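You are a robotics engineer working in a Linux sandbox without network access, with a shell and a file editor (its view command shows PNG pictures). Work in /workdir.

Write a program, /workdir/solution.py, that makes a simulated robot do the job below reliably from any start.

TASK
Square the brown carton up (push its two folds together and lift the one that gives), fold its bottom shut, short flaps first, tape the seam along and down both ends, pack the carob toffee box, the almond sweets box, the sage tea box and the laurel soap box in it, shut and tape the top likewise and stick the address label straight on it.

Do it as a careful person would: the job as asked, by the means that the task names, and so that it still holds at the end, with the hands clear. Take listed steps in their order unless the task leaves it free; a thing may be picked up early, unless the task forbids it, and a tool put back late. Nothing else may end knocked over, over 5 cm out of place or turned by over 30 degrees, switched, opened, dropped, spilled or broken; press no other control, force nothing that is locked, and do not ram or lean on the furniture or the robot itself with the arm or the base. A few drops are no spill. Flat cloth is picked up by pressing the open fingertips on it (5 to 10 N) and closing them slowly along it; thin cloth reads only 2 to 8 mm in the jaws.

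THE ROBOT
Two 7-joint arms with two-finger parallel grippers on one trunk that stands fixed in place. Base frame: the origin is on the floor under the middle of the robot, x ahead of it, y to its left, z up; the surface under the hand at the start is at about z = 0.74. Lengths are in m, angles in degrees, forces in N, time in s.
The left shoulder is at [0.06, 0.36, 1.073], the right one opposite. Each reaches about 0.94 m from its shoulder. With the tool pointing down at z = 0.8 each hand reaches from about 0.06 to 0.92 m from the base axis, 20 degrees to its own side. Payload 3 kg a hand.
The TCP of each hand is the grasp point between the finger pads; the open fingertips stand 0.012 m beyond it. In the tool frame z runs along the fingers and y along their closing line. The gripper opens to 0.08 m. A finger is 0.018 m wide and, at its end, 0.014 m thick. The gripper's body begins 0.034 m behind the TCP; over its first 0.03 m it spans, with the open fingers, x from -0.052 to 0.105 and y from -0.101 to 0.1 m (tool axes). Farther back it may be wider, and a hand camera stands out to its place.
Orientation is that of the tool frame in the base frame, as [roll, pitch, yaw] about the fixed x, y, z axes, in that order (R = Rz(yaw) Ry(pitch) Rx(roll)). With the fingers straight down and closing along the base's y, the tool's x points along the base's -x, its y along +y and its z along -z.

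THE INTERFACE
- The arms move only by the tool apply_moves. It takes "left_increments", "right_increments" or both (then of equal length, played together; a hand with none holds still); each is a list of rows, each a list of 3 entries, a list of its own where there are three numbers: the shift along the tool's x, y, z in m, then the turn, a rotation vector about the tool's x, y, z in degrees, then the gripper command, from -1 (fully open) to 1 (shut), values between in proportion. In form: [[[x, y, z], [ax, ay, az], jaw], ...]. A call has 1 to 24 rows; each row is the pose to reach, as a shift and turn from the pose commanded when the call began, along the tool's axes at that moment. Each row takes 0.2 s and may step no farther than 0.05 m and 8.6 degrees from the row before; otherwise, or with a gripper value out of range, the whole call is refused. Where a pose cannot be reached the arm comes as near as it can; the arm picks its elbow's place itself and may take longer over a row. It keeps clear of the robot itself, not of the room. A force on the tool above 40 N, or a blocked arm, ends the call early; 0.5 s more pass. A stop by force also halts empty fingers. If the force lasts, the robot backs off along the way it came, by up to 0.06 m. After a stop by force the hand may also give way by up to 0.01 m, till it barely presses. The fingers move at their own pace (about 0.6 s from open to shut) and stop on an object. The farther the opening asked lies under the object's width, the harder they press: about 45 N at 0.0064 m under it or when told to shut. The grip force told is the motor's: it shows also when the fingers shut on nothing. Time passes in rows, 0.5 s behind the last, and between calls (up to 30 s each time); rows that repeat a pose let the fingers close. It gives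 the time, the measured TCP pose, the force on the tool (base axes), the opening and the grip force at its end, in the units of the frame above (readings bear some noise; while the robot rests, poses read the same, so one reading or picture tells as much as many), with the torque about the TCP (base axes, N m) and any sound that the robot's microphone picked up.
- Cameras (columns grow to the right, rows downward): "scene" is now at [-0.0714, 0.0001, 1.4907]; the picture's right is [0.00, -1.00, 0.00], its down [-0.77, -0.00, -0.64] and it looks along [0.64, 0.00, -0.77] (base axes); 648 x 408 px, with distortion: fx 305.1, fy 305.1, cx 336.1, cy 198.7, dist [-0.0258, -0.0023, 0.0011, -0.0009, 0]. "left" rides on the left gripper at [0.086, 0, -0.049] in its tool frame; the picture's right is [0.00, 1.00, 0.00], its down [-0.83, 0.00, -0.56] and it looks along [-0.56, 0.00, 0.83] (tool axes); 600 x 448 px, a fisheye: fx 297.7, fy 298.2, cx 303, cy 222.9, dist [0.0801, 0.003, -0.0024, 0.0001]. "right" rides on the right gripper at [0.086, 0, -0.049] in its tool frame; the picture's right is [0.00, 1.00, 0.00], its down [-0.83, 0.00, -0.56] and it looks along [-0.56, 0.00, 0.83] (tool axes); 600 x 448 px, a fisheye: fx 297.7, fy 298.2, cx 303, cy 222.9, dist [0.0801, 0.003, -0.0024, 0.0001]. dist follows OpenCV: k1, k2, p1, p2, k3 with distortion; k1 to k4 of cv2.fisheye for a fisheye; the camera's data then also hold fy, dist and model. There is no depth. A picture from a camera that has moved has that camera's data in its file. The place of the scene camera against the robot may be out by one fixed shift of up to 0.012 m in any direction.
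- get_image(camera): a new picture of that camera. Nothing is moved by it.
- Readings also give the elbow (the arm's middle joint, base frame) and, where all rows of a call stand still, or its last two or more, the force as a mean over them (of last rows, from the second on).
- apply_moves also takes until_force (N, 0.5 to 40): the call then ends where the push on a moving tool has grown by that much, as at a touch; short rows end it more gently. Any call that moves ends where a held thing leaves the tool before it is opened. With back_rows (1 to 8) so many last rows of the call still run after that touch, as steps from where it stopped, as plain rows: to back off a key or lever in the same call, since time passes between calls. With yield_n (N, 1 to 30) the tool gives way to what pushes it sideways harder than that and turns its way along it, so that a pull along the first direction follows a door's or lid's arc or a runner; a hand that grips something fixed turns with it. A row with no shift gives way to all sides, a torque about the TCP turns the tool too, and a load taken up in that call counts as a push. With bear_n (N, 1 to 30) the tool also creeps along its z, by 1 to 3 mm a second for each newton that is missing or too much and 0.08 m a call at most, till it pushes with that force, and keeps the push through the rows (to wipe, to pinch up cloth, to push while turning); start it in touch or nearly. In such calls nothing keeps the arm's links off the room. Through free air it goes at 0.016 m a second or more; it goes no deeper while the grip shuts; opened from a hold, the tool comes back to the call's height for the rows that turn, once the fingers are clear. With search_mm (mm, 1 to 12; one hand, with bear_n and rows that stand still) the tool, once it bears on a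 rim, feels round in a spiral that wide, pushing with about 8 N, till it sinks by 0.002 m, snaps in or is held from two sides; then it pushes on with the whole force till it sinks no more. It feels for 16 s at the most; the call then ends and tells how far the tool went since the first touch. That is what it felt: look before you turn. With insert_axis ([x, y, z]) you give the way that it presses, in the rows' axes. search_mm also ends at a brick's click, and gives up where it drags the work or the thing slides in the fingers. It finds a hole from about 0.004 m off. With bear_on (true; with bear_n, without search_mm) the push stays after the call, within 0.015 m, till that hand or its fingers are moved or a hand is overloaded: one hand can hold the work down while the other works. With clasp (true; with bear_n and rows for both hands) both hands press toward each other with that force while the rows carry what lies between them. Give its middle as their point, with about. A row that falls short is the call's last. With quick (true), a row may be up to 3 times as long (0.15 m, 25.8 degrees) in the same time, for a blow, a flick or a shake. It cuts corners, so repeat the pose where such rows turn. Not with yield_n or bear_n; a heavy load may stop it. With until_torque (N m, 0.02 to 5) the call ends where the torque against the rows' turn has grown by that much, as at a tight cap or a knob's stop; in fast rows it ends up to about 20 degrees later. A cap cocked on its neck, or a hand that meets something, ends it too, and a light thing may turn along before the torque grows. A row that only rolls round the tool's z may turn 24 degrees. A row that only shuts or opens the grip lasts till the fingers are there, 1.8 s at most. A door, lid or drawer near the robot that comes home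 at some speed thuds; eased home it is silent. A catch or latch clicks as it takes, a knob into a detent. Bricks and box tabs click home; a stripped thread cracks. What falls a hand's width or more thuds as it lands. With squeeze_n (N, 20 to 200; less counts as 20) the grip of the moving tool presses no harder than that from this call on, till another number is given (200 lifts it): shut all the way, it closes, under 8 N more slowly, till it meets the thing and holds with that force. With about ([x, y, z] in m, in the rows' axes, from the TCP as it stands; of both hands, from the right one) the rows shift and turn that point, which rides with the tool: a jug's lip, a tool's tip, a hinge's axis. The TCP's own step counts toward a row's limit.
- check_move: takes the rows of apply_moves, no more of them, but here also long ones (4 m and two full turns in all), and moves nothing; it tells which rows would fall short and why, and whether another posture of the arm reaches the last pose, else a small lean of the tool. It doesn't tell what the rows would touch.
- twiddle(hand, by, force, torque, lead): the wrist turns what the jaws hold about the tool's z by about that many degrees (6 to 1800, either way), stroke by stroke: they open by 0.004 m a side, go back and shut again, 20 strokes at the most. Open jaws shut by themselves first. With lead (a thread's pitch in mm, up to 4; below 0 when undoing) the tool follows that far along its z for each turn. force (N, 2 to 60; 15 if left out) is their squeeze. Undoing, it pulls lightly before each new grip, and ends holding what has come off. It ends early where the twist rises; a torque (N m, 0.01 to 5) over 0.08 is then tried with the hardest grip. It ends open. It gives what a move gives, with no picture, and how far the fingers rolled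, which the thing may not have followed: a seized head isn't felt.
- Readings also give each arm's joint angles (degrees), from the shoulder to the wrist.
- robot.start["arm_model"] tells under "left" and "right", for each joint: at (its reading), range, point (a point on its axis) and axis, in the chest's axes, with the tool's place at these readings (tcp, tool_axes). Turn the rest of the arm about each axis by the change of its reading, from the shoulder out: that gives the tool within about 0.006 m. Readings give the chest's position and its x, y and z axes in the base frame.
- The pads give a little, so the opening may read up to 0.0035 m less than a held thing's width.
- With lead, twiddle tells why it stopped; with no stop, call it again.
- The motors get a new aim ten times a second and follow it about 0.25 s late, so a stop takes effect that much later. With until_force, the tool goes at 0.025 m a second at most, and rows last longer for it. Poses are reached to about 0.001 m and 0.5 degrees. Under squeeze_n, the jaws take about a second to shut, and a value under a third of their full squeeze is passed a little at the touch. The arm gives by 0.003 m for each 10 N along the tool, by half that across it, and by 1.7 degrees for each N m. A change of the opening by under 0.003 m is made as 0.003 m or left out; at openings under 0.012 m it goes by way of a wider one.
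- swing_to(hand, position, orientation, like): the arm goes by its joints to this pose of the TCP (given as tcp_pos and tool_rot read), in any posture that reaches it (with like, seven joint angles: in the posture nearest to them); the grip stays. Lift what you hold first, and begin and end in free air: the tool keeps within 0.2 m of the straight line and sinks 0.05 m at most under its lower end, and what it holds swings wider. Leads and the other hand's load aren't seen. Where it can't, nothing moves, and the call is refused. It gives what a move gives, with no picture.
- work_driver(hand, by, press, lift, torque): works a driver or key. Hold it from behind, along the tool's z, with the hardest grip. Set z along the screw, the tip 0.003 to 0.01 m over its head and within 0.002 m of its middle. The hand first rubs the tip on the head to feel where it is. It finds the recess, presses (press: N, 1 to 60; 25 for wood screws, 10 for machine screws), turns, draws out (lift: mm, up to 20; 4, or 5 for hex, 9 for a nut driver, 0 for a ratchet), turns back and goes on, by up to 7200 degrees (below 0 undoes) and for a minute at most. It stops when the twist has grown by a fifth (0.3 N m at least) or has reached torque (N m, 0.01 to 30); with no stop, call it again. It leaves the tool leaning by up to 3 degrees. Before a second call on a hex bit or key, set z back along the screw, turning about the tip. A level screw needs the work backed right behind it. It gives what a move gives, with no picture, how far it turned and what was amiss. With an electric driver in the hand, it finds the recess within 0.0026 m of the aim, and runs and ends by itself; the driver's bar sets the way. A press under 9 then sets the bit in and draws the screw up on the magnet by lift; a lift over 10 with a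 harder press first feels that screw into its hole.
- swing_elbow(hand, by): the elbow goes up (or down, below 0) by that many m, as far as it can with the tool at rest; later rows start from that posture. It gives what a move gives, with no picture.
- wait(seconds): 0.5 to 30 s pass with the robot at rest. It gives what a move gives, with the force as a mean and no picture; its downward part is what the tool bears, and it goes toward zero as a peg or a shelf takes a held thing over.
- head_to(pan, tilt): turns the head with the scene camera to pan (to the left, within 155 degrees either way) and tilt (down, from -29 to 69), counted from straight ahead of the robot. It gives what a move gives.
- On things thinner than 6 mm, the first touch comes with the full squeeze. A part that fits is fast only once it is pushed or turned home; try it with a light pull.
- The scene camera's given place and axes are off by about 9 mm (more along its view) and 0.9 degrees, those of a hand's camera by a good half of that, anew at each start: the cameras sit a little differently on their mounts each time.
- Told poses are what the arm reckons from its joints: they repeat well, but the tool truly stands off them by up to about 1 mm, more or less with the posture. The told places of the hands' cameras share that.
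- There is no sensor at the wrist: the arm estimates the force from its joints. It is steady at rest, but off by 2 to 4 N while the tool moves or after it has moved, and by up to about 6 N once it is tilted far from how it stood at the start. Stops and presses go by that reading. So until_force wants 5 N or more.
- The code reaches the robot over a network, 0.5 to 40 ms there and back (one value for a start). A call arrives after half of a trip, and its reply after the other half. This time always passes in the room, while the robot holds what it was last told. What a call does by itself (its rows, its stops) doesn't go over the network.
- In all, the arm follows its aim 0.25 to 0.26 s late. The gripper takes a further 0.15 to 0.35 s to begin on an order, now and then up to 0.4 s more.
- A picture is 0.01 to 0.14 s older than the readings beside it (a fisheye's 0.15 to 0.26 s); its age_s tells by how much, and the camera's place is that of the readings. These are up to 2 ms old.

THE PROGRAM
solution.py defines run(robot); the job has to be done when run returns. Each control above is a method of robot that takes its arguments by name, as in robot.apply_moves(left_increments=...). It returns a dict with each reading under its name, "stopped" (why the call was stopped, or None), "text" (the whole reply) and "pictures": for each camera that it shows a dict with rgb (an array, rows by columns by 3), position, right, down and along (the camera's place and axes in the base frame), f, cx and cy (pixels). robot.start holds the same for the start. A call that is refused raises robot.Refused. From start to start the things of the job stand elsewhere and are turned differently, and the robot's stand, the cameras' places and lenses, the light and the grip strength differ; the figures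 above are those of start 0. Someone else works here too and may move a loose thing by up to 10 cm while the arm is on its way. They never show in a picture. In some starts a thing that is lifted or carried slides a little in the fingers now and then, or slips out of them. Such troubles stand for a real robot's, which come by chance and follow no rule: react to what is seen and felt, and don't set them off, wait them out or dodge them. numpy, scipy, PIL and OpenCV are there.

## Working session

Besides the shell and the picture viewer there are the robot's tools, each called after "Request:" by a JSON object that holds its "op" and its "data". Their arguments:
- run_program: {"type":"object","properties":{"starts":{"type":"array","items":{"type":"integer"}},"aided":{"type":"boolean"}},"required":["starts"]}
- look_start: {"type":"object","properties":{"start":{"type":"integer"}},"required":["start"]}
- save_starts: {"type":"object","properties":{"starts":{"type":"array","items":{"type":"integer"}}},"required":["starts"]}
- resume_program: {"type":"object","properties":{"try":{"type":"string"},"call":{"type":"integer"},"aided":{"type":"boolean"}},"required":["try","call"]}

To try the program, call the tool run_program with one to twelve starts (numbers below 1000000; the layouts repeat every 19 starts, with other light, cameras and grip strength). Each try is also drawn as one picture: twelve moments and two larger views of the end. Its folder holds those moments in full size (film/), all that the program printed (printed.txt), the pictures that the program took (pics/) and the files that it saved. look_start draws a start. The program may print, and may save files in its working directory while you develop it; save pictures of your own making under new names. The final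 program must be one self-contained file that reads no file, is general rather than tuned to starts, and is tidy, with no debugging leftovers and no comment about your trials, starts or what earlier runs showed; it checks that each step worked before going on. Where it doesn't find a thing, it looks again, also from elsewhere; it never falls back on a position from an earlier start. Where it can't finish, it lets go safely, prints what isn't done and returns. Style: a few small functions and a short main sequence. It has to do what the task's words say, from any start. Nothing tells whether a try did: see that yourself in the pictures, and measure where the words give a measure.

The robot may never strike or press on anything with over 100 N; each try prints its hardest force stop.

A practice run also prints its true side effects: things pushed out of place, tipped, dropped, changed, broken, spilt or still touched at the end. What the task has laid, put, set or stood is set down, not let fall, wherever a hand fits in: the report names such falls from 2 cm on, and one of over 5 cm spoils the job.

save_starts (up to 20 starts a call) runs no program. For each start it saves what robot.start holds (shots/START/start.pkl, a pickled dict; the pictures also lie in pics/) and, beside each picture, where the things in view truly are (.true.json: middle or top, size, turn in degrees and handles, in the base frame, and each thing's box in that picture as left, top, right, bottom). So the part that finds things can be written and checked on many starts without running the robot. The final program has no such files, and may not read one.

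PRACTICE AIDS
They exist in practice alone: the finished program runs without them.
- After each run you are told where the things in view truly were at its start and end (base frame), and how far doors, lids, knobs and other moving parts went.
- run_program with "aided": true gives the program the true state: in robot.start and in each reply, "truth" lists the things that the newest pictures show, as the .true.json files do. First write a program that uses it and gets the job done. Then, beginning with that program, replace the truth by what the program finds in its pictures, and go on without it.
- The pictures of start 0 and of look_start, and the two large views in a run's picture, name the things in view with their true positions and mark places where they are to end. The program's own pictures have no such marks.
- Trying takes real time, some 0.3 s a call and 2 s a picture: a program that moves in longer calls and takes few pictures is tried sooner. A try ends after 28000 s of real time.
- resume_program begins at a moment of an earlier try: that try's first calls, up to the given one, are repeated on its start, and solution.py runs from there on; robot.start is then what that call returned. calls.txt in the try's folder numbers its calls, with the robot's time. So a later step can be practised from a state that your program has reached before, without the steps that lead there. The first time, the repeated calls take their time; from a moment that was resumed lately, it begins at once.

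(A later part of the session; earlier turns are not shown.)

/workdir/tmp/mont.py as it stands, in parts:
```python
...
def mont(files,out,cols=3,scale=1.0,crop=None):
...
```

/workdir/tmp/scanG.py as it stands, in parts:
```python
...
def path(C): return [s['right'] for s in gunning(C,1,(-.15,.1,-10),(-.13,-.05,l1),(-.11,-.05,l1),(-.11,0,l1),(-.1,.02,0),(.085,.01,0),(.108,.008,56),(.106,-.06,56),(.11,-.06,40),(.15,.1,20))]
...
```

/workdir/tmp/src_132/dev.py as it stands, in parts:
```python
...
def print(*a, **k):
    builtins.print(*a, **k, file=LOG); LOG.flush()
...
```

```bash
cd /workdir && cat src/strokes.py
```

```text
FAST, BRISK, EASY, SLOW, CREEP = 0.04, 0.025, 0.015, 0.008, 0.004
TOUCH, PRESS = 9, 14
CARRY = 0.97


def way(hand, pace, *poses, jaw=None, until=None):
    """Steps of one hand; the pace is in m a row, and they may end early at a force: a touch is a mishap, a press is wanted."""
    return [{hand: T, "pace": pace, "jaws": {} if jaw is None else {hand: jaw}, "until": until} for T in poses]


def both(stroke, *given):
    """Steps of a stroke that the two hands make together."""
    return joined(*(stroke(hand, *given) for hand in HANDS))


def joined(one, other):
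    return [{**a, **b, "jaws": {**a["jaws"], **b["jaws"]}} for a, b in zip(one, other)]


def leaning(C, point, out, tilt, edge=0):
    """Fingertips at a point of a frame, the wrist leaning toward the camera's side."""
    R = aim(-Z * np.cos(np.radians(tilt)) - out * np.sin(np.radians(tilt)), out)
    return C @ tool_at(point, R, (edge, 0, TIP))


def hovering(T, high):
    return shifted(T, high * Z)


def grasping(hand, T, jaw):
    return way(hand, FAST, hovering(T, 0.09), jaw=jaw) + way(hand, EASY, hovering(T, 0.05)) + way(hand, 0.005, T, until=TOUCH) + way(hand, CREEP, T, jaw=0)


def box_grips(B):
    return [B @ pose(0.001 * Z, aim(-Z, sign * X)) for sign in (1, -1)]


def nudging(hand, B, size, side, distance, yaw, lean):
    """The shut fingertips go down beside a box and push it away from that side."""
    def tips(s, back=0):
        return leaning(B @ level(0, 0, 0, 90 * side), [s - size[side % 2] / 2 - TIP, 0, -0.012], turn(Z, yaw)[:, 0], -lean) @ pose(-back * Z)

    return (way(hand, FAST, tips(-0.016, 0.11), jaw=0) + way(hand, EASY, tips(-0.016, 0.04)) + way(hand, 0.005, tips(-0.016), until=TOUCH)
            + way(hand, SLOW, tips(distance), tips(distance - 0.016)) + way(hand, EASY, tips(distance - 0.016, 0.11)))


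def lifting(hand, T, height):
    return way(hand, 0.01, hovering(T, 0.04)) + way(hand, BRISK, hovering(T, height - T[2, 3]))


def lowering(hand, T, height):
    return way(hand, BRISK, hovering(T, height - T[2, 3]), hovering(T, 0.04)) + way(hand, CREEP, T)


def releasing(hand, T, jaw, height):
    return way(hand, EASY, T, jaw=jaw) + way(hand, 0.012, hovering(T, 0.05)) + way(hand, BRISK, hovering(T, height - T[2, 3]))


def dragging(hand, F, G, askew=0):
    """Fingertips press on the flat carton and take it from one pose to another."""
    middle = placed(F, 0.075 * X)
    across = level(*middle, askew - 90 - bearing((np.linalg.inv(F) @ G)[:, 0]) / 2)
    held = leaning(across, [SIDE[hand] * 0.08, 0, 0.007], SIDE[hand] * X, 5)
    track = [T @ np.linalg.inv(F) @ held for T in leg(F, G, 4)]
    return (way(hand, FAST, hovering(held, 0.16), jaw=0.03) + way(hand, EASY, hovering(held, 0.03)) + way(hand, CREEP, held)
            + way(hand, 0.012, *track) + way(hand, EASY, hovering(track[-1], 0.03)) + way(hand, FAST, hovering(track[-1], 0.16)))


def backing(F, tilt, back=0.0, height=0.0):
    """The left fingers stand behind the fold that stays on the table."""
    return leaning(F, [-0.102 - back, 0, height + 0.0023 + 0.018 * np.sin(np.radians(tilt))], -X, tilt, -FINGER)


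def free_fold(angle, push, height):
    return np.array([0.102 + 0.15 * np.cos(np.radians(angle)) - push, 0, height + 0.15 * np.sin(np.radians(angle))])


def opening(F):
    """The hands push the two folds together, and the right one takes its fold up."""
    def step(pace, angle, push, tilt, back=0.0, height=0.0):
        right = leaning(F, free_fold(angle, push, height - 0.003), -X, np.interp(angle, [10, 40], [7, 0]), FINGER)
        return joined(way("left", pace, backing(F, tilt, back, height), jaw=0.04), way("right", pace, right, jaw=0.04))
    rise = [(2, 0, 5), (2, 0.016, 5), (5, 0.021, 5), (8, 0.021, 5), (12, 0.018, 5), (17, 0.013, 5), (25, 0.009, 5), (35, 0.006, 8),
            (50, 0.004, 20), (65, 0.002, 23), (78, 0.002, 23), (60, -0.008, 23), (45, -0.02, 23)]
    return (step(FAST, 2, -0.015, 5, 0.015, 0.12) + step(BRISK, 2, -0.015, 5, 0.015, 0.04) + step(SLOW, 2, -0.015, 5, 0.015)
            + sum((step(0.006, *given) for given in rise), []) + way("right", BRISK, leaning(F, free_fold(45, -0.04, 0.1), -X, 0)))


def straddling(F, angle, push, press, tilt=15, width=0.04):
    """The right fingers astride the free fold: the outer one pushes it, the inner one holds it down."""
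    t, k = np.radians([angle, tilt])
    edge = 0.002 * np.sin(t) if angle < 90 else 0.004 / np.tan(t / 2) - 0.002
    across = width / np.cos(k) if angle < 90 - tilt else width * np.sin(t + k) / np.sin(t)
    R = aim([-np.sin(k), 0, -np.cos(k)], -Y)
    return F @ tool_at(free_fold(angle, push + across - edge, 0.008 - press), R, (0, width / 2, TIP))


def overbending(F, angle):
    """Bends the carton's creases well past square, so that it rests about square."""
    first = straddling(F, angle, -0.015, 0.004)
    arc = [(angle, 0.003, 0.006, 0), (45, 0.006, 0.005, 0), (65, 0.004, 0.001, 0), (78, 0.003, 0.001, 0),
           (85, 0.003, 0.003, 0.004), (92, 0.003, 0.004, 0.016), (98, 0.002, 0.0055, 0.04)]
    arc = arc[:1] + [given for given in arc[1:] if given[0] > angle]
    last = straddling(F, 79, 0, 0.001)
    return (joined(way("left", FAST, backing(F, 23, 0.01, 0.1), jaw=0.04), way("right", FAST, hovering(first, 0.08), jaw=0.04))
            + joined(way("left", SLOW, backing(F, 23, 0.01), *(backing(F, 23, given[3]) for given in arc)),
                     way("right", SLOW, first, *(straddling(F, *given[:3]) for given in arc)))
            + way("left", FAST, backing(F, 0, 0.11, 0.2)) + way("right", SLOW, *(straddling(F, a, 0, 0.004) for a in (110, 122, 132)))
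            + way("right", 0.007, *(straddling(F, a, 0, 0.003) for a in (120, 105, 90)), last, last @ pose(-0.02 * Z))
            + way("right", FAST, last @ pose(-0.12 * Z)))


def rolling_over(hand, A, B, half, lean, tilt=35):
    """The hands clasp two walls and roll the carton a quarter turn about the line between them, which goes from one pose to another."""
    def clasp(F, lean, spare, lift):
        T = leaning(np.eye(4), [SIDE[hand] * (half + spare), 0, 0], SIDE[hand] * X, tilt, -FINGER)
        return shifted(F, lift * Z) @ turned(T, np.zeros(3), X, lean)
    top = max(A[2, 3], B[2, 3]) + 0.045
    arc = [clasp(F, lean - 15 * k, -0.003, top - F[2, 3]) for k, F in enumerate([A] + leg(A, B, 6))]
    end = lean - 90
    return (way(hand, FAST, clasp(A, 0.7 * lean, 0.055, 0.17), clasp(A, lean, 0.045, 0.03), jaw=0.042) + way(hand, 0.01, clasp(A, lean, 0.025, 0))
            + way(hand, CREEP, clasp(A, lean, -0.003, 0)) + way(hand, EASY, *arc, clasp(B, end, -0.003, 0.015))
            + way(hand, CREEP, clasp(B, end, -0.003, 0)) + way(hand, 0.006, clasp(B, end, 0.02, 0.003)) + way(hand, FAST, clasp(B, 0.7 * end, 0.055, 0.17)))


def knob_at(hand, F, lean=0, spare=-0.002, lift=0):
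    """The knob on the back of a hand against its long wall."""
    g = SIDE[hand]
    R = turn(Y, lean) @ turn(X, -15 * g) @ aim(-Z, g * Y)
    return hovering(F, lift) @ tool_at([0, g * (0.079 + spare), 0], R, (-0.052, 0, -0.045))


def clasping(hand, A, lean):
    return (way(hand, FAST, knob_at(hand, at_level(A, 1.05), lean / 2, 0.04), knob_at(hand, A, lean, 0.03, 0.03), jaw=0.012)
            + way(hand, 0.01, knob_at(hand, A, lean, 0.02)) + way(hand, CREEP, knob_at(hand, A, lean)))


def unclasping(hand, B, lean):
    return way(hand, 0.006, knob_at(hand, B, lean, 0.02, 0.005)) + way(hand, FAST, knob_at(hand, at_level(B, 1.05), lean, 0.04))


def tipping(hand, A, edge, lever, lean):
    """The hands clasp the long walls at a pose, turn the carton in the air and roll it down over its lowest edge."""
    arc = [edge @ pose(turn(Y, -a) @ lever) for a in (70, 80, 90)]
    flight = [at_level(F, TABLE + np.linalg.norm(lever) + 0.012) for F in [A] + leg(A, arc[0], 5)]
    poses = [knob_at(hand, F, lean - a) for F, a in zip(flight + arc, (0, 14, 28, 42, 56, 70, 70, 60, 48))]
    return clasping(hand, A, lean) + way(hand, 0.012, *poses[:6]) + way(hand, 0.006, *poses[6:]) + unclasping(hand, arc[2], lean - 48)


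def shoving(hand, A, B):
    """The hands clasp the long walls and slide the carton from one pose to another."""
    return clasping(hand, A, 0) + way(hand, SLOW, *(knob_at(hand, F) for F in leg(A, B, 4))) + unclasping(hand, B, 0)


def on_long_flap(hand, C, angle, inside, radius=0.056):
    """Fingertips on the inner or outer face of the hand's long flap, which stands at an angle from upright."""
    g, a, face = SIDE[hand], np.radians(angle), -0.002 if inside else 0.002
    point = [0, g * (WIDE - radius * np.sin(a) + face * np.cos(a)), radius * np.cos(a) + face * np.sin(a)]
    tilt = np.interp(angle, [-40, 40, 70], [10, 25, 40]) if hand == "right" else 10
    return leaning(C, point, g * Y, tilt, FINGER if inside or angle > 90 - tilt else -FINGER)


def splaying(hand, C):
    """Bends the long flaps outward, out of the way."""
    arc = [on_long_flap(hand, C, a, True) for a in (18, 0, -25, -50, -75, -100)]
    return way(hand, FAST, hovering(arc[0], 0.07), jaw=0.012) + way(hand, EASY, *arc, hovering(arc[-1], 0.13))


def creasing(hand, C, jaw=0.07):
    """One finger starts a short flap off; the other stands against the flap's side edge, so that the tube cannot fold up."""
    g = SIDE[hand]
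    R = turn(Z, 13) @ aim(-Z, g * X)
    tips = [(-0.02, 0.01, 0.12), (-0.02, 0.01, 0.051), (-0.004, 0.01, 0.051), (0, 0, 0.051), (0.01, 0, 0.051), (0.03, 0, 0.044), (0.045, 0, 0.026),
            (0.05, 0, 0.016), (0.04, 0.004, 0.05), (0.02, 0.006, 0.12)]
    poses = [C @ tool_at([g * (LONG - u), g * (0.004 + spare), h], R, (-FINGER, jaw / 2, TIP)) for u, spare, h in tips]
    return way(hand, FAST, poses[0], jaw=jaw) + way(hand, 0.012, *poses[1:])


def short_folding(hand, C, dip):
    g = SIDE[hand]
    tips = [(-0.02, 0.12, -8), (-0.02, 0.051, -8), (0.01, 0.051, 0), (0.03, 0.044, 2), (0.044, 0.026, 4), (0.052, 0.002, 5),
            (0.052, -dip, 5), (0.048, 0.1, 3)]
    poses = [leaning(C, [g * (LONG - u), 0, h], g * X, tilt, -FINGER) for u, h, tilt in tips]
    return way(hand, FAST, poses[0], jaw=0.03) + way(hand, EASY, *poses[1:6]) + way(hand, 0.005, poses[6]) + way(hand, EASY, poses[7])


def long_folding(C, last=96):
    """The right hand brings its long flap over the short ones that the left holds down; then the left folds its own."""
    def sweep(hand):
        edge = [(WIDE + FLAP * np.sin(a), FLAP * np.cos(a) - 0.019) for a in np.radians([75, 60, 45, 30, 15])]
        rise = [leaning(C, [0, SIDE[hand] * n, h], SIDE[hand] * Y, 10, -FINGER) for n, h in edge]
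        fold = [on_long_flap(hand, C, a, False, r) for a, r in ((10, 0.056), (40, 0.055), (70, 0.048), (last, 0.042))]
        return [hovering(rise[0], 0.11)] + rise + fold + [shifted(fold[-1], 0.11 * Z + 0.05 * SIDE[hand] * C[:3, 1])]
    right, left = sweep("right"), sweep("left")
    hold = [leaning(C, [0, n, h], -Y, 0) for n, h in ((-0.045, 0.12), (-0.045, 0.05), (-0.045, -0.004), (-0.057, 0.05))]
    return (way("right", FAST, right[0], jaw=0.012) + way("left", FAST, hold[0], jaw=0.08) + way("left", EASY, *hold[1:3]) + way("right", EASY, *right[1:9])
            + way("left", EASY, hold[3], left[0]) + way("right", EASY, right[9]) + way("left", EASY, *left[1:10], jaw=0.012)
            + joined(way("left", EASY, left[10]), way("right", EASY, right[10])))


ROLLER = np.array([0.142, -0.049, 0])
GRIP = pose([-0.024, -0.017, 0.004], aim(turn(Y, -6) @ -Z, -X))
GUN_BALLS = np.array([[x, -0.017, 0, 0.022] for x in (-0.135, -0.09)]
                     + [[x, y, 0, 0.031] for x, y in ((0.01, 0.009), (0.064, 0.009), (0.037, 0.036), (0.037, -0.018), (0.095, -0.02), (0.128, -0.036))])
ARMED_BALLS = np.vstack([HAND_BALLS, moved(GUN_BALLS, np.linalg.inv(GRIP))])


def taking_gun(G):
    """The right hand looks at the tape gun from above, then takes its handle with a fingertip up against the roll, which braces the grip."""
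    above, behind, braced = (G @ pose(shift) @ GRIP for shift in ([0.06, 0, 0.17], -0.011 * X, 0.004 * X))
    return (way("right", FAST, above, jaw=0.06) + grasping("right", behind, 0.06)[:3] + way("right", 0.002, braced, jaw=0.03)
            + way("right", CREEP, braced, jaw=0) + lifting("right", braced, 0.97))


def overlooking(G):
    """Courses that each end with the right hand's camera over the tape gun."""
    return [way("right", FAST, pose([*G[:2, 3], 1.06] + 0.08 * side, aim(-Z, side))) for side in (-X, Y, X, -Y)]


def laying_down(G, goal):
    """The right hand takes the tape gun that stands on its edge by the roll, slides it along and leans it over till it lies down."""
    def over(F, along, across, height):
        return level(*F[:2, 3], TABLE, bearing(F[:, 0])) @ pose([along, across, height], aim(-Z, -X))

    up = np.sign(G[2, 1])
    taken, upright = G @ pose([0.037, 0.009 + up * 0.034, 0], aim(-up * Y, -X)), over(goal, 0.037, -up * 0.075, 0.094 + up * 0.01)
    leaned = [turned(upright, over(goal, 0, -up * 0.046, 0)[:3, 3], goal[:3, 0], -up * angle) for angle in (17, 34, 50)]
    away = leaned[-1] @ pose(-0.06 * Z)
    return (way("right", FAST, over(G, 0, 0, 0.3), jaw=0.08) + way("right", EASY, taken @ pose(-0.1 * Z), taken @ pose(-0.05 * Z))
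            + grasping("right", taken, 0.08)[2:] + way("right", SLOW, *(hovering(T, 0.002) for T in leg(taken, upright, 4)), *leaned)
            + way("right", SLOW, leaned[-1], jaw=0.08) + way("right", SLOW, away) + way("right", EASY, hovering(away, 0.06), over(goal, 0, 0, 0.3)))


def pushing(G, push):
    """The right fingertips push the fallen tape gun along by its roll; a push has a heading, and a yaw and lean of the hand."""
    return nudging("right", level(*placed(G, [0.037, 0.009, 0])[:2], TABLE + 0.05, push[0]), [0.106], 0, 0.08, *push[1:])


SLIDING_GRIPS = [pose([along, 0, 0.005], turn(Y, -tilt) @ aim(-Z, side * X))
                 for along, tilt, side in ((-0.05, 0, 1), (-0.05, 0, -1), (-0.12, 0, 1), (-0.12, 0, -1), (-0.12, 30, 1), (-0.08, -22, -1))]


def sliding(G, goal, grip):
    """The right hand takes the tape gun by its handle, whichever side is up, and slides it over the table."""
    track = [level(*placed(F, -0.017 * Y), bearing(F[:, 0])) @ grip for F in [G, *leg(G, goal, 4)]]
    return (way("right", FAST, hovering(track[0], 0.22), jaw=0.06) + grasping("right", track[0], 0.06)
            + way("right", SLOW, *(hovering(T, 0.002) for T in track)) + releasing("right", track[-1], 0.06, 1.0))


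def on_nose(G, rise):
    """The tape gun with its handle raised from where it lies."""
    return G @ turned(np.eye(4), [0.15, 0, -0.029], Y, rise)


def righting(G, goal):
    """The right hand lifts the upturned tape gun by the end of its handle, which swivels between the fingers,
    turns it round, stands it on its nose and lays it down the right way up."""
    def grip(swivel, along=-0.13):
        return pose([along, -0.017, 0], turn(Y, -swivel) @ aim(-Z, X))

    taken, leaned = hovering(G @ grip(180, -0.121), -0.006), on_nose(goal, 65) @ grip(120)
    up, hanging = at_level(taken, 1.07), at_level(shifted(leaned, 0.06 * goal[:3, 0]), 1.07)
    yaw = (bearing(goal[:, 0]) - bearing(G[:, 0]) + 90) % 360 - 270
    across = [pose(blend(up, hanging, share)[:3, 3], turn(Z, share * yaw) @ up[:3, :3]) for share in (0.33, 0.67, 1)]
    down = [on_nose(goal, rise) @ grip(swivel) for rise, swivel in ((57, 108), (45, 90), (30, 70), (15, 50), (1, 30))]
    return (way("right", FAST, shifted(taken, 0.04 * G[:3, 0] + 0.22 * Z), jaw=0.06) + grasping("right", taken, 0.06) + way("right", SLOW, up)
            + way("right", EASY, *across, hanging, hovering(hanging, -0.03)) + way("right", 0.006, leaned, *down) + releasing("right", down[-1], 0.06, 0.95))


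def gunning(C, grip, pace, *places):
    """Steps with the gun's roller at places (along the seam, above it, forward lean of the handle)."""
    spins = [turn(Y, lean) @ np.column_stack([-Z, -X, Y]) for _, _, lean in places]
    return way("right", pace, *(C @ pose([s, 0, h] - R @ ROLLER, R) @ grip for (s, h, _), R in zip(places, spins)))


def taping(C, lean, grip=GRIP):
    """The stages of laying a strip up one end, along the seam and down the other end, while the left hand holds the carton."""
    def left(pace, s, *places):
        return way("left", pace, *(leaning(C, [s, n, h], turn(Z, 30) @ -X, 18, FINGER) for n, h in places), jaw=0.08)

    roll = partial(gunning, C, grip)
    return dict(
        near=left(EASY, 0.065, (-0.008, 0.12), (-0.008, 0.02)) + left(0.005, 0.065, (-0.004, -0.006))
        + roll(EASY, (-0.145, 0.1, 0), (-0.145, -0.01, 0), (-0.14, -0.044, 0)),
        before=roll(CREEP, (-0.13, -0.044, 0)),
        up=roll(0.003, (-0.11, -0.024, 0)),
        rim=roll(0.006, (-0.11, -0.008, 0)),
        onto=roll(0.006, (-0.11, 0.019, 0), (-0.103, 0.022, 0), (-0.092, 0.021, 0)),
        start=roll(0.006, (-0.07, 0.0105, 0)),
        along=left(BRISK, 0.065, (-0.004, 0.02), (-0.2, 0.05)) + roll(0.01, (0.085, 0.0105, 10)),
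        over=left(FAST, -0.065, (-0.2, 0.06), (-0.05, 0.05)) + left(EASY, -0.065, (0, 0.03), (0, 0.01)) + left(CREEP, -0.065, (0, -0.005))
        + roll(0.006, (0.1, 0.01, 30), (0.112, 0.015, 48), (0.122, 0.003, lean), (0.123, -0.012, lean)) + roll(CREEP, (0.121, -0.012, lean)),
        down=roll(0.003, (0.108, -0.037, lean)),
        cut=roll(CREEP, (0.11, -0.047, 56), (0.111, -0.047, 47), (0.113, -0.047, 40)),
        away=roll(EASY, (0.14, -0.045, 38), (0.15, 0.1, 20)) + left(EASY, -0.065, (0, 0.12)))


def carrying(hand, C, goal, square=90):
    """The hands pinch the short flaps, pull the tube square and slide it to a goal."""
    def pinch(share, height=0.053):
        along = SIDE[hand] * turn(Z, square + share * (91 - square)) @ X
        return leaning(blend(C, goal, share), SIDE[hand] * LONG * X + 0.05 * along + height * Z, along, 10)

    track = [pinch(share) for share in np.linspace(0, 1, 2 + int(gap(C, goal)[1] / 6))]
    return (way(hand, FAST, pinch(0, 0.13), jaw=0.04) + way(hand, EASY, track[0]) + way(hand, EASY, track[0], jaw=0)
            + way(hand, 0.011, *track[1:]) + way(hand, EASY, track[-1], jaw=0.03) + way(hand, FAST, pinch(1, 0.13)))


LABEL_GRIPS = [level(0, 0, 0, roll) for roll in (0, 180)]


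def slanted(F, grip, *places):
    """Poses of a hand that points down at half a right angle along a frame's x, its jaws one above the other."""
    return [F @ pose([s, 0, h], aim(X - Z, Y)) @ grip for s, h in places]


def peeling(L, grip):
    """The left hand takes the label by the end that juts out from the feeder and draws it off."""
    poses = slanted(L, grip, (-0.11, 0.1), (-0.08, 0.03), (-0.049, 0.0145), (-0.085, 0.06), (-0.105, 0.15))
    return (way("left", FAST, poses[0], jaw=0.05) + way("left", EASY, poses[1]) + way("left", 0.006, poses[2])
            + way("left", CREEP, *poses[2:4], jaw=0) + way("left", SLOW, poses[4]))


def sticking(F, grip):
    """The left hand trails the label onto a frame; the right presses its far end down, then the rest of it."""
    def tips(s, h):
        return leaning(F, [s, 0, h], turn(Z, 35) @ X, 15, FINGER)

    def dab(s):
        return (way("right", EASY, tips(s, 0.02), jaw=0.03) + way("right", CREEP, tips(s, 0.004))
                + way("right", 0.0012, tips(s, -0.0025), until=PRESS) + way("right", EASY, tips(s, 0.02)))

    poses = slanted(F, grip, (-0.016, 0.125), (-0.016, 0.098), (-0.034, 0.069), (-0.046, 0.045), (-0.049, 0.03), (-0.078, 0.027), (-0.088, 0.06))
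    return (way("left", EASY, poses[0]) + way("right", FAST, tips(0.1, 0.13), jaw=0.08) + way("left", SLOW, *poses[1:5]) + dab(0.04)[:3]
            + way("left", CREEP, *poses[4:6], jaw=0.014) + way("left", BRISK, poses[6], shifted(poses[6], 0.17 * Y + 0.12 * Z))
            + dab(0.04)[3:] + dab(0) + dab(-0.04) + way("right", BRISK, tips(0.04, 0.13), jaw=0.08))


def label_spots(C):
    return [at_level(C, TOP_RIM) @ pose([0, n, 0.002]) for n in (0.036, -0.036)]
```

```bash
cd /workdir && sed -n '660,700p' runs/132_start160/calls.txt | cut -c1-200; ls runs/132_start160/pics | grep png | tail -32 | tr '\n' ' '; cd runs/132_start162/pics; python3 ../../../tmp/mont.py 3 0.8 444_scene.png 454_left.png 468_scene.png 484_left.png 490_left.png 493_right.png 2>&1 | tail -1; cd /workdir; cat tmp/mont.py
```

```text
660 1049.1 s apply_moves
661 1051.8 s apply_moves
662 1052.7 s apply_moves
663 1053.8 s apply_moves
664 1055.3 s apply_moves
665 1057.0 s apply_moves
666 1058.0 s apply_moves
667 1059.1 s apply_moves
668 1060.6 s apply_moves
669 1062.3 s apply_moves
670 1063.2 s apply_moves
671 1064.9 s apply_moves
672 1065.9 s wait
673 1065.9 s get_image
674 1066.0 s get_image
675 1066.0 s get_image
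676 1066.5 s get_image
677 1068.4 s apply_moves
678 1069.5 s apply_moves
679 1070.5 s wait
680 1074.5 s apply_moves
681 1077.4 s apply_moves
544_scene.png 556_left.png 557_right.png 558_scene.png 564_left.png 565_right.png 566_scene.png 572_left.png 573_right.png 574_scene.png 582_left.png 583_right.png 584_scene.png 588_right.png 594_right.png 597_right.png 603_right.png 604_left.png 605_scene.png 656_left.png 657_scene.png 658_scene.png 668_right.png 671_left.png 687_right.png 688_left.png 689_right.png 690_scene.png 710_left.png 711_right.png 712_scene.png 713_right.png import sys,cv2,numpy as np
def mont(files,out,cols=3,scale=1.0,crop=None):
    ims=[cv2.imread(f) for f in files]
    if crop: ims=[i[crop[1]:crop[3],crop[0]:crop[2]] for i in ims]
    ims=[cv2.resize(i,None,fx=scale,fy=scale,interpolation=cv2.INTER_AREA if scale<1 else cv2.INTER_CUBIC) for i in ims]
    H=max(i.shape[0] for i in ims);W=max(i.shape[1] for i in ims)
    o=np.zeros((H*((len(ims)+cols-1)//cols),W*min(cols,len(ims)),3),np.uint8)
    for k,(i,f) in enumerate(zip(ims,files)):
        i=i.copy();cv2.putText(i,f.split('/')[-1][:-4],(4,14),0,.45,(0,0,255),1)
        o[k//cols*H:k//cols*H+i.shape[0],k%cols*W:k%cols*W+i.shape[1]]=i
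    cv2.imwrite(out,o)
if __name__=='__main__':
    mont(sys.argv[3:],'/workdir/tmp/a.jpg',int(sys.argv[1]),float(sys.argv[2]))
```

View /workdir/tmp/a.jpg

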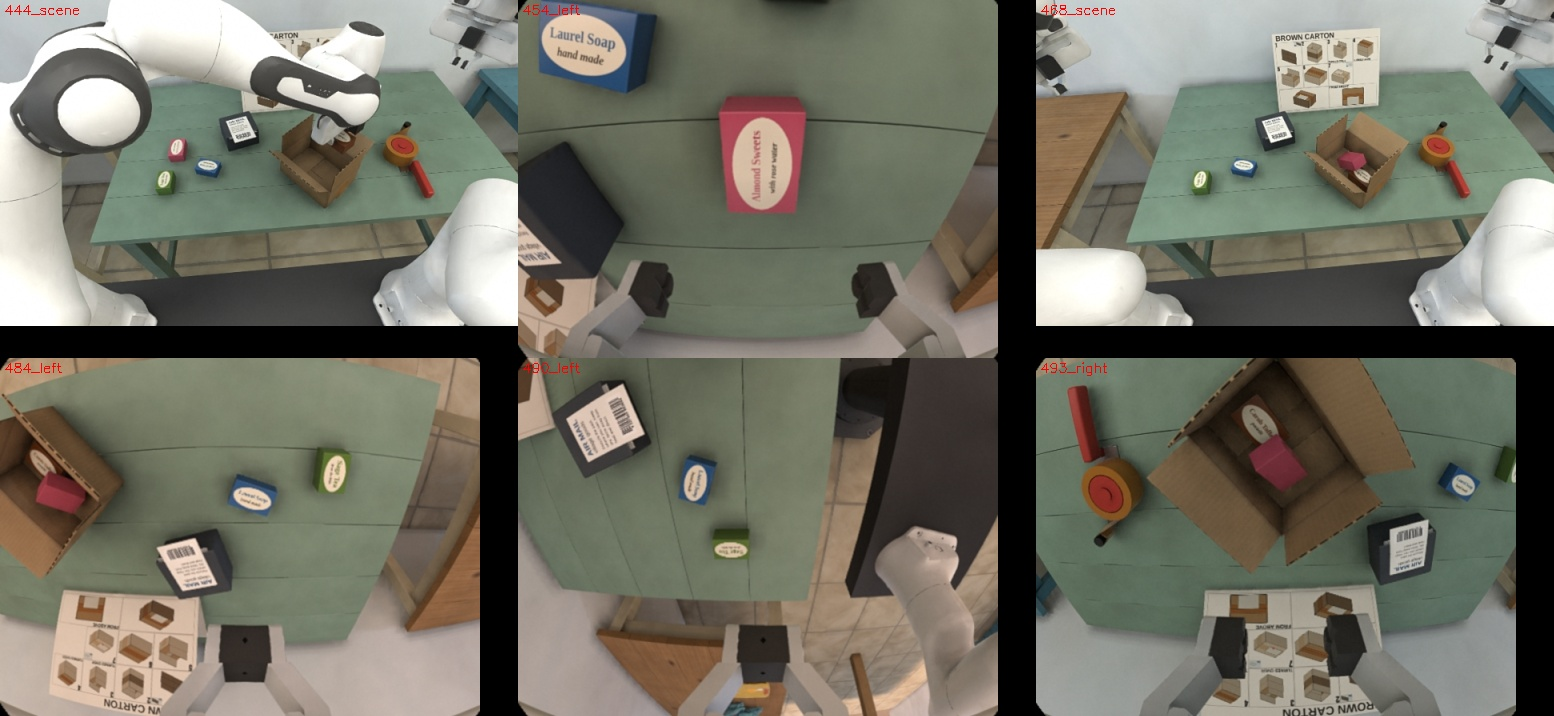

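```bash
cd /workdir && sed -n '615,660p' runs/132_start160/calls.txt | cut -c1-200 | tr '\n' ';'; echo; head -3 runs/132_start160/calls.txt; for f in 656_left 658_scene 668_right 671_left 687_right 688_left 689_right; do echo $f; python3 -c "
import json;d=json.load(open('runs/132_start160/pics/$f.json'));print({k:d[k] for k in d if k in ('t','position','along','age_s')})"; done; cd runs/132_start160/pics; python3 -c "
import sys; sys.path.insert(0,'/workdir/tmp')
from mont import mont
mont(['658_scene.png','668_right.png','671_left.png','687_right.png','690_scene.png','712_scene.png'],'/workdir/tmp/b.jpg',3,0.8)"; cd ../../132_start164/pics;  python3 -c "
import sys; sys.path.insert(0,'/workdir/tmp')
from mont import mont
mont([f+'.png' for f in '513_right 527_scene 540_scene 554_right 565_right 582_right 594_right 607_right 612_right 629_right 640_right 656_right'.split()],'/workdir/tmp/c.jpg',4,0.6)"
```

```text
615 966.8 s apply_moves;616 969.1 s apply_moves;617 972.7 s apply_moves;618 976.2 s apply_moves;619 978.5 s apply_moves;620 979.5 s wait;621 979.5 s get_image;622 979.6 s get_image;623 980.2 s get_image;624 985.7 s apply_moves;625 986.5 s apply_moves;626 987.5 s wait;627 990.6 s apply_moves;628 993.3 s apply_moves;629 994.4 s apply_moves;630 995.9 s apply_moves;631 997.2 s apply_moves;632 998.3 s wait;633 998.3 s get_image;634 1002.1 s apply_moves;635 1003.1 s wait;636 1003.1 s get_image;637 1003.9 s apply_moves;638 1005.6 s apply_moves;639 1007.3 s apply_moves;640 1012.8 s apply_moves;641 1015.7 s apply_moves;642 1017.9 s apply_moves;643 1021.0 s apply_moves;644 1023.2 s apply_moves;645 1024.5 s apply_moves;646 1030.0 s swing_to;647 1031.5 s apply_moves;648 1034.0 s apply_moves;649 1035.0 s wait;650 1035.0 s get_image;651 1035.4 s get_image;652 1035.5 s get_image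;653 1035.6 s get_image;654 1036.9 s apply_moves;655 1037.7 s apply_moves;656 1041.2 s apply_moves;657 1043.7 s apply_moves;658 1045.2 s apply_moves;659 1046.8 s apply_moves;660 1049.1 s apply_moves;
1 1.0 s wait
2 1.1 s get_image
3 1.1 s get_image
656_left
{'position': [0.5593, -0.0332, 0.9863], 'along': [-0.3426, -0.7137, -0.611], 'age_s': 0.188}
658_scene
{'position': [-0.0738, -0.0079, 1.488], 'along': [0.614, -0.0534, -0.7875], 'age_s': 0.049}
668_right
{'position': [0.4196, -0.5411, 0.9398], 'along': [0.6469, -0.0401, -0.7615], 'age_s': 0.177}
671_left
{'position': [0.4592, 0.1427, 0.9501], 'along': [0.5985, -0.5462, -0.5861], 'age_s': 0.194}
687_right
{'position': [0.3628, -0.3235, 1.0046], 'along': [0.2804, 0.7038, -0.6527], 'age_s': 0.173}
688_left
{'position': [0.5713, -0.2294, 0.9939], 'along': [-0.7943, 0.1542, -0.5877], 'age_s': 0.185}
689_right
{'position': [0.3628, -0.3235, 1.0046], 'along': [0.2804, 0.7038, -0.6527], 'age_s': 0.2}
```

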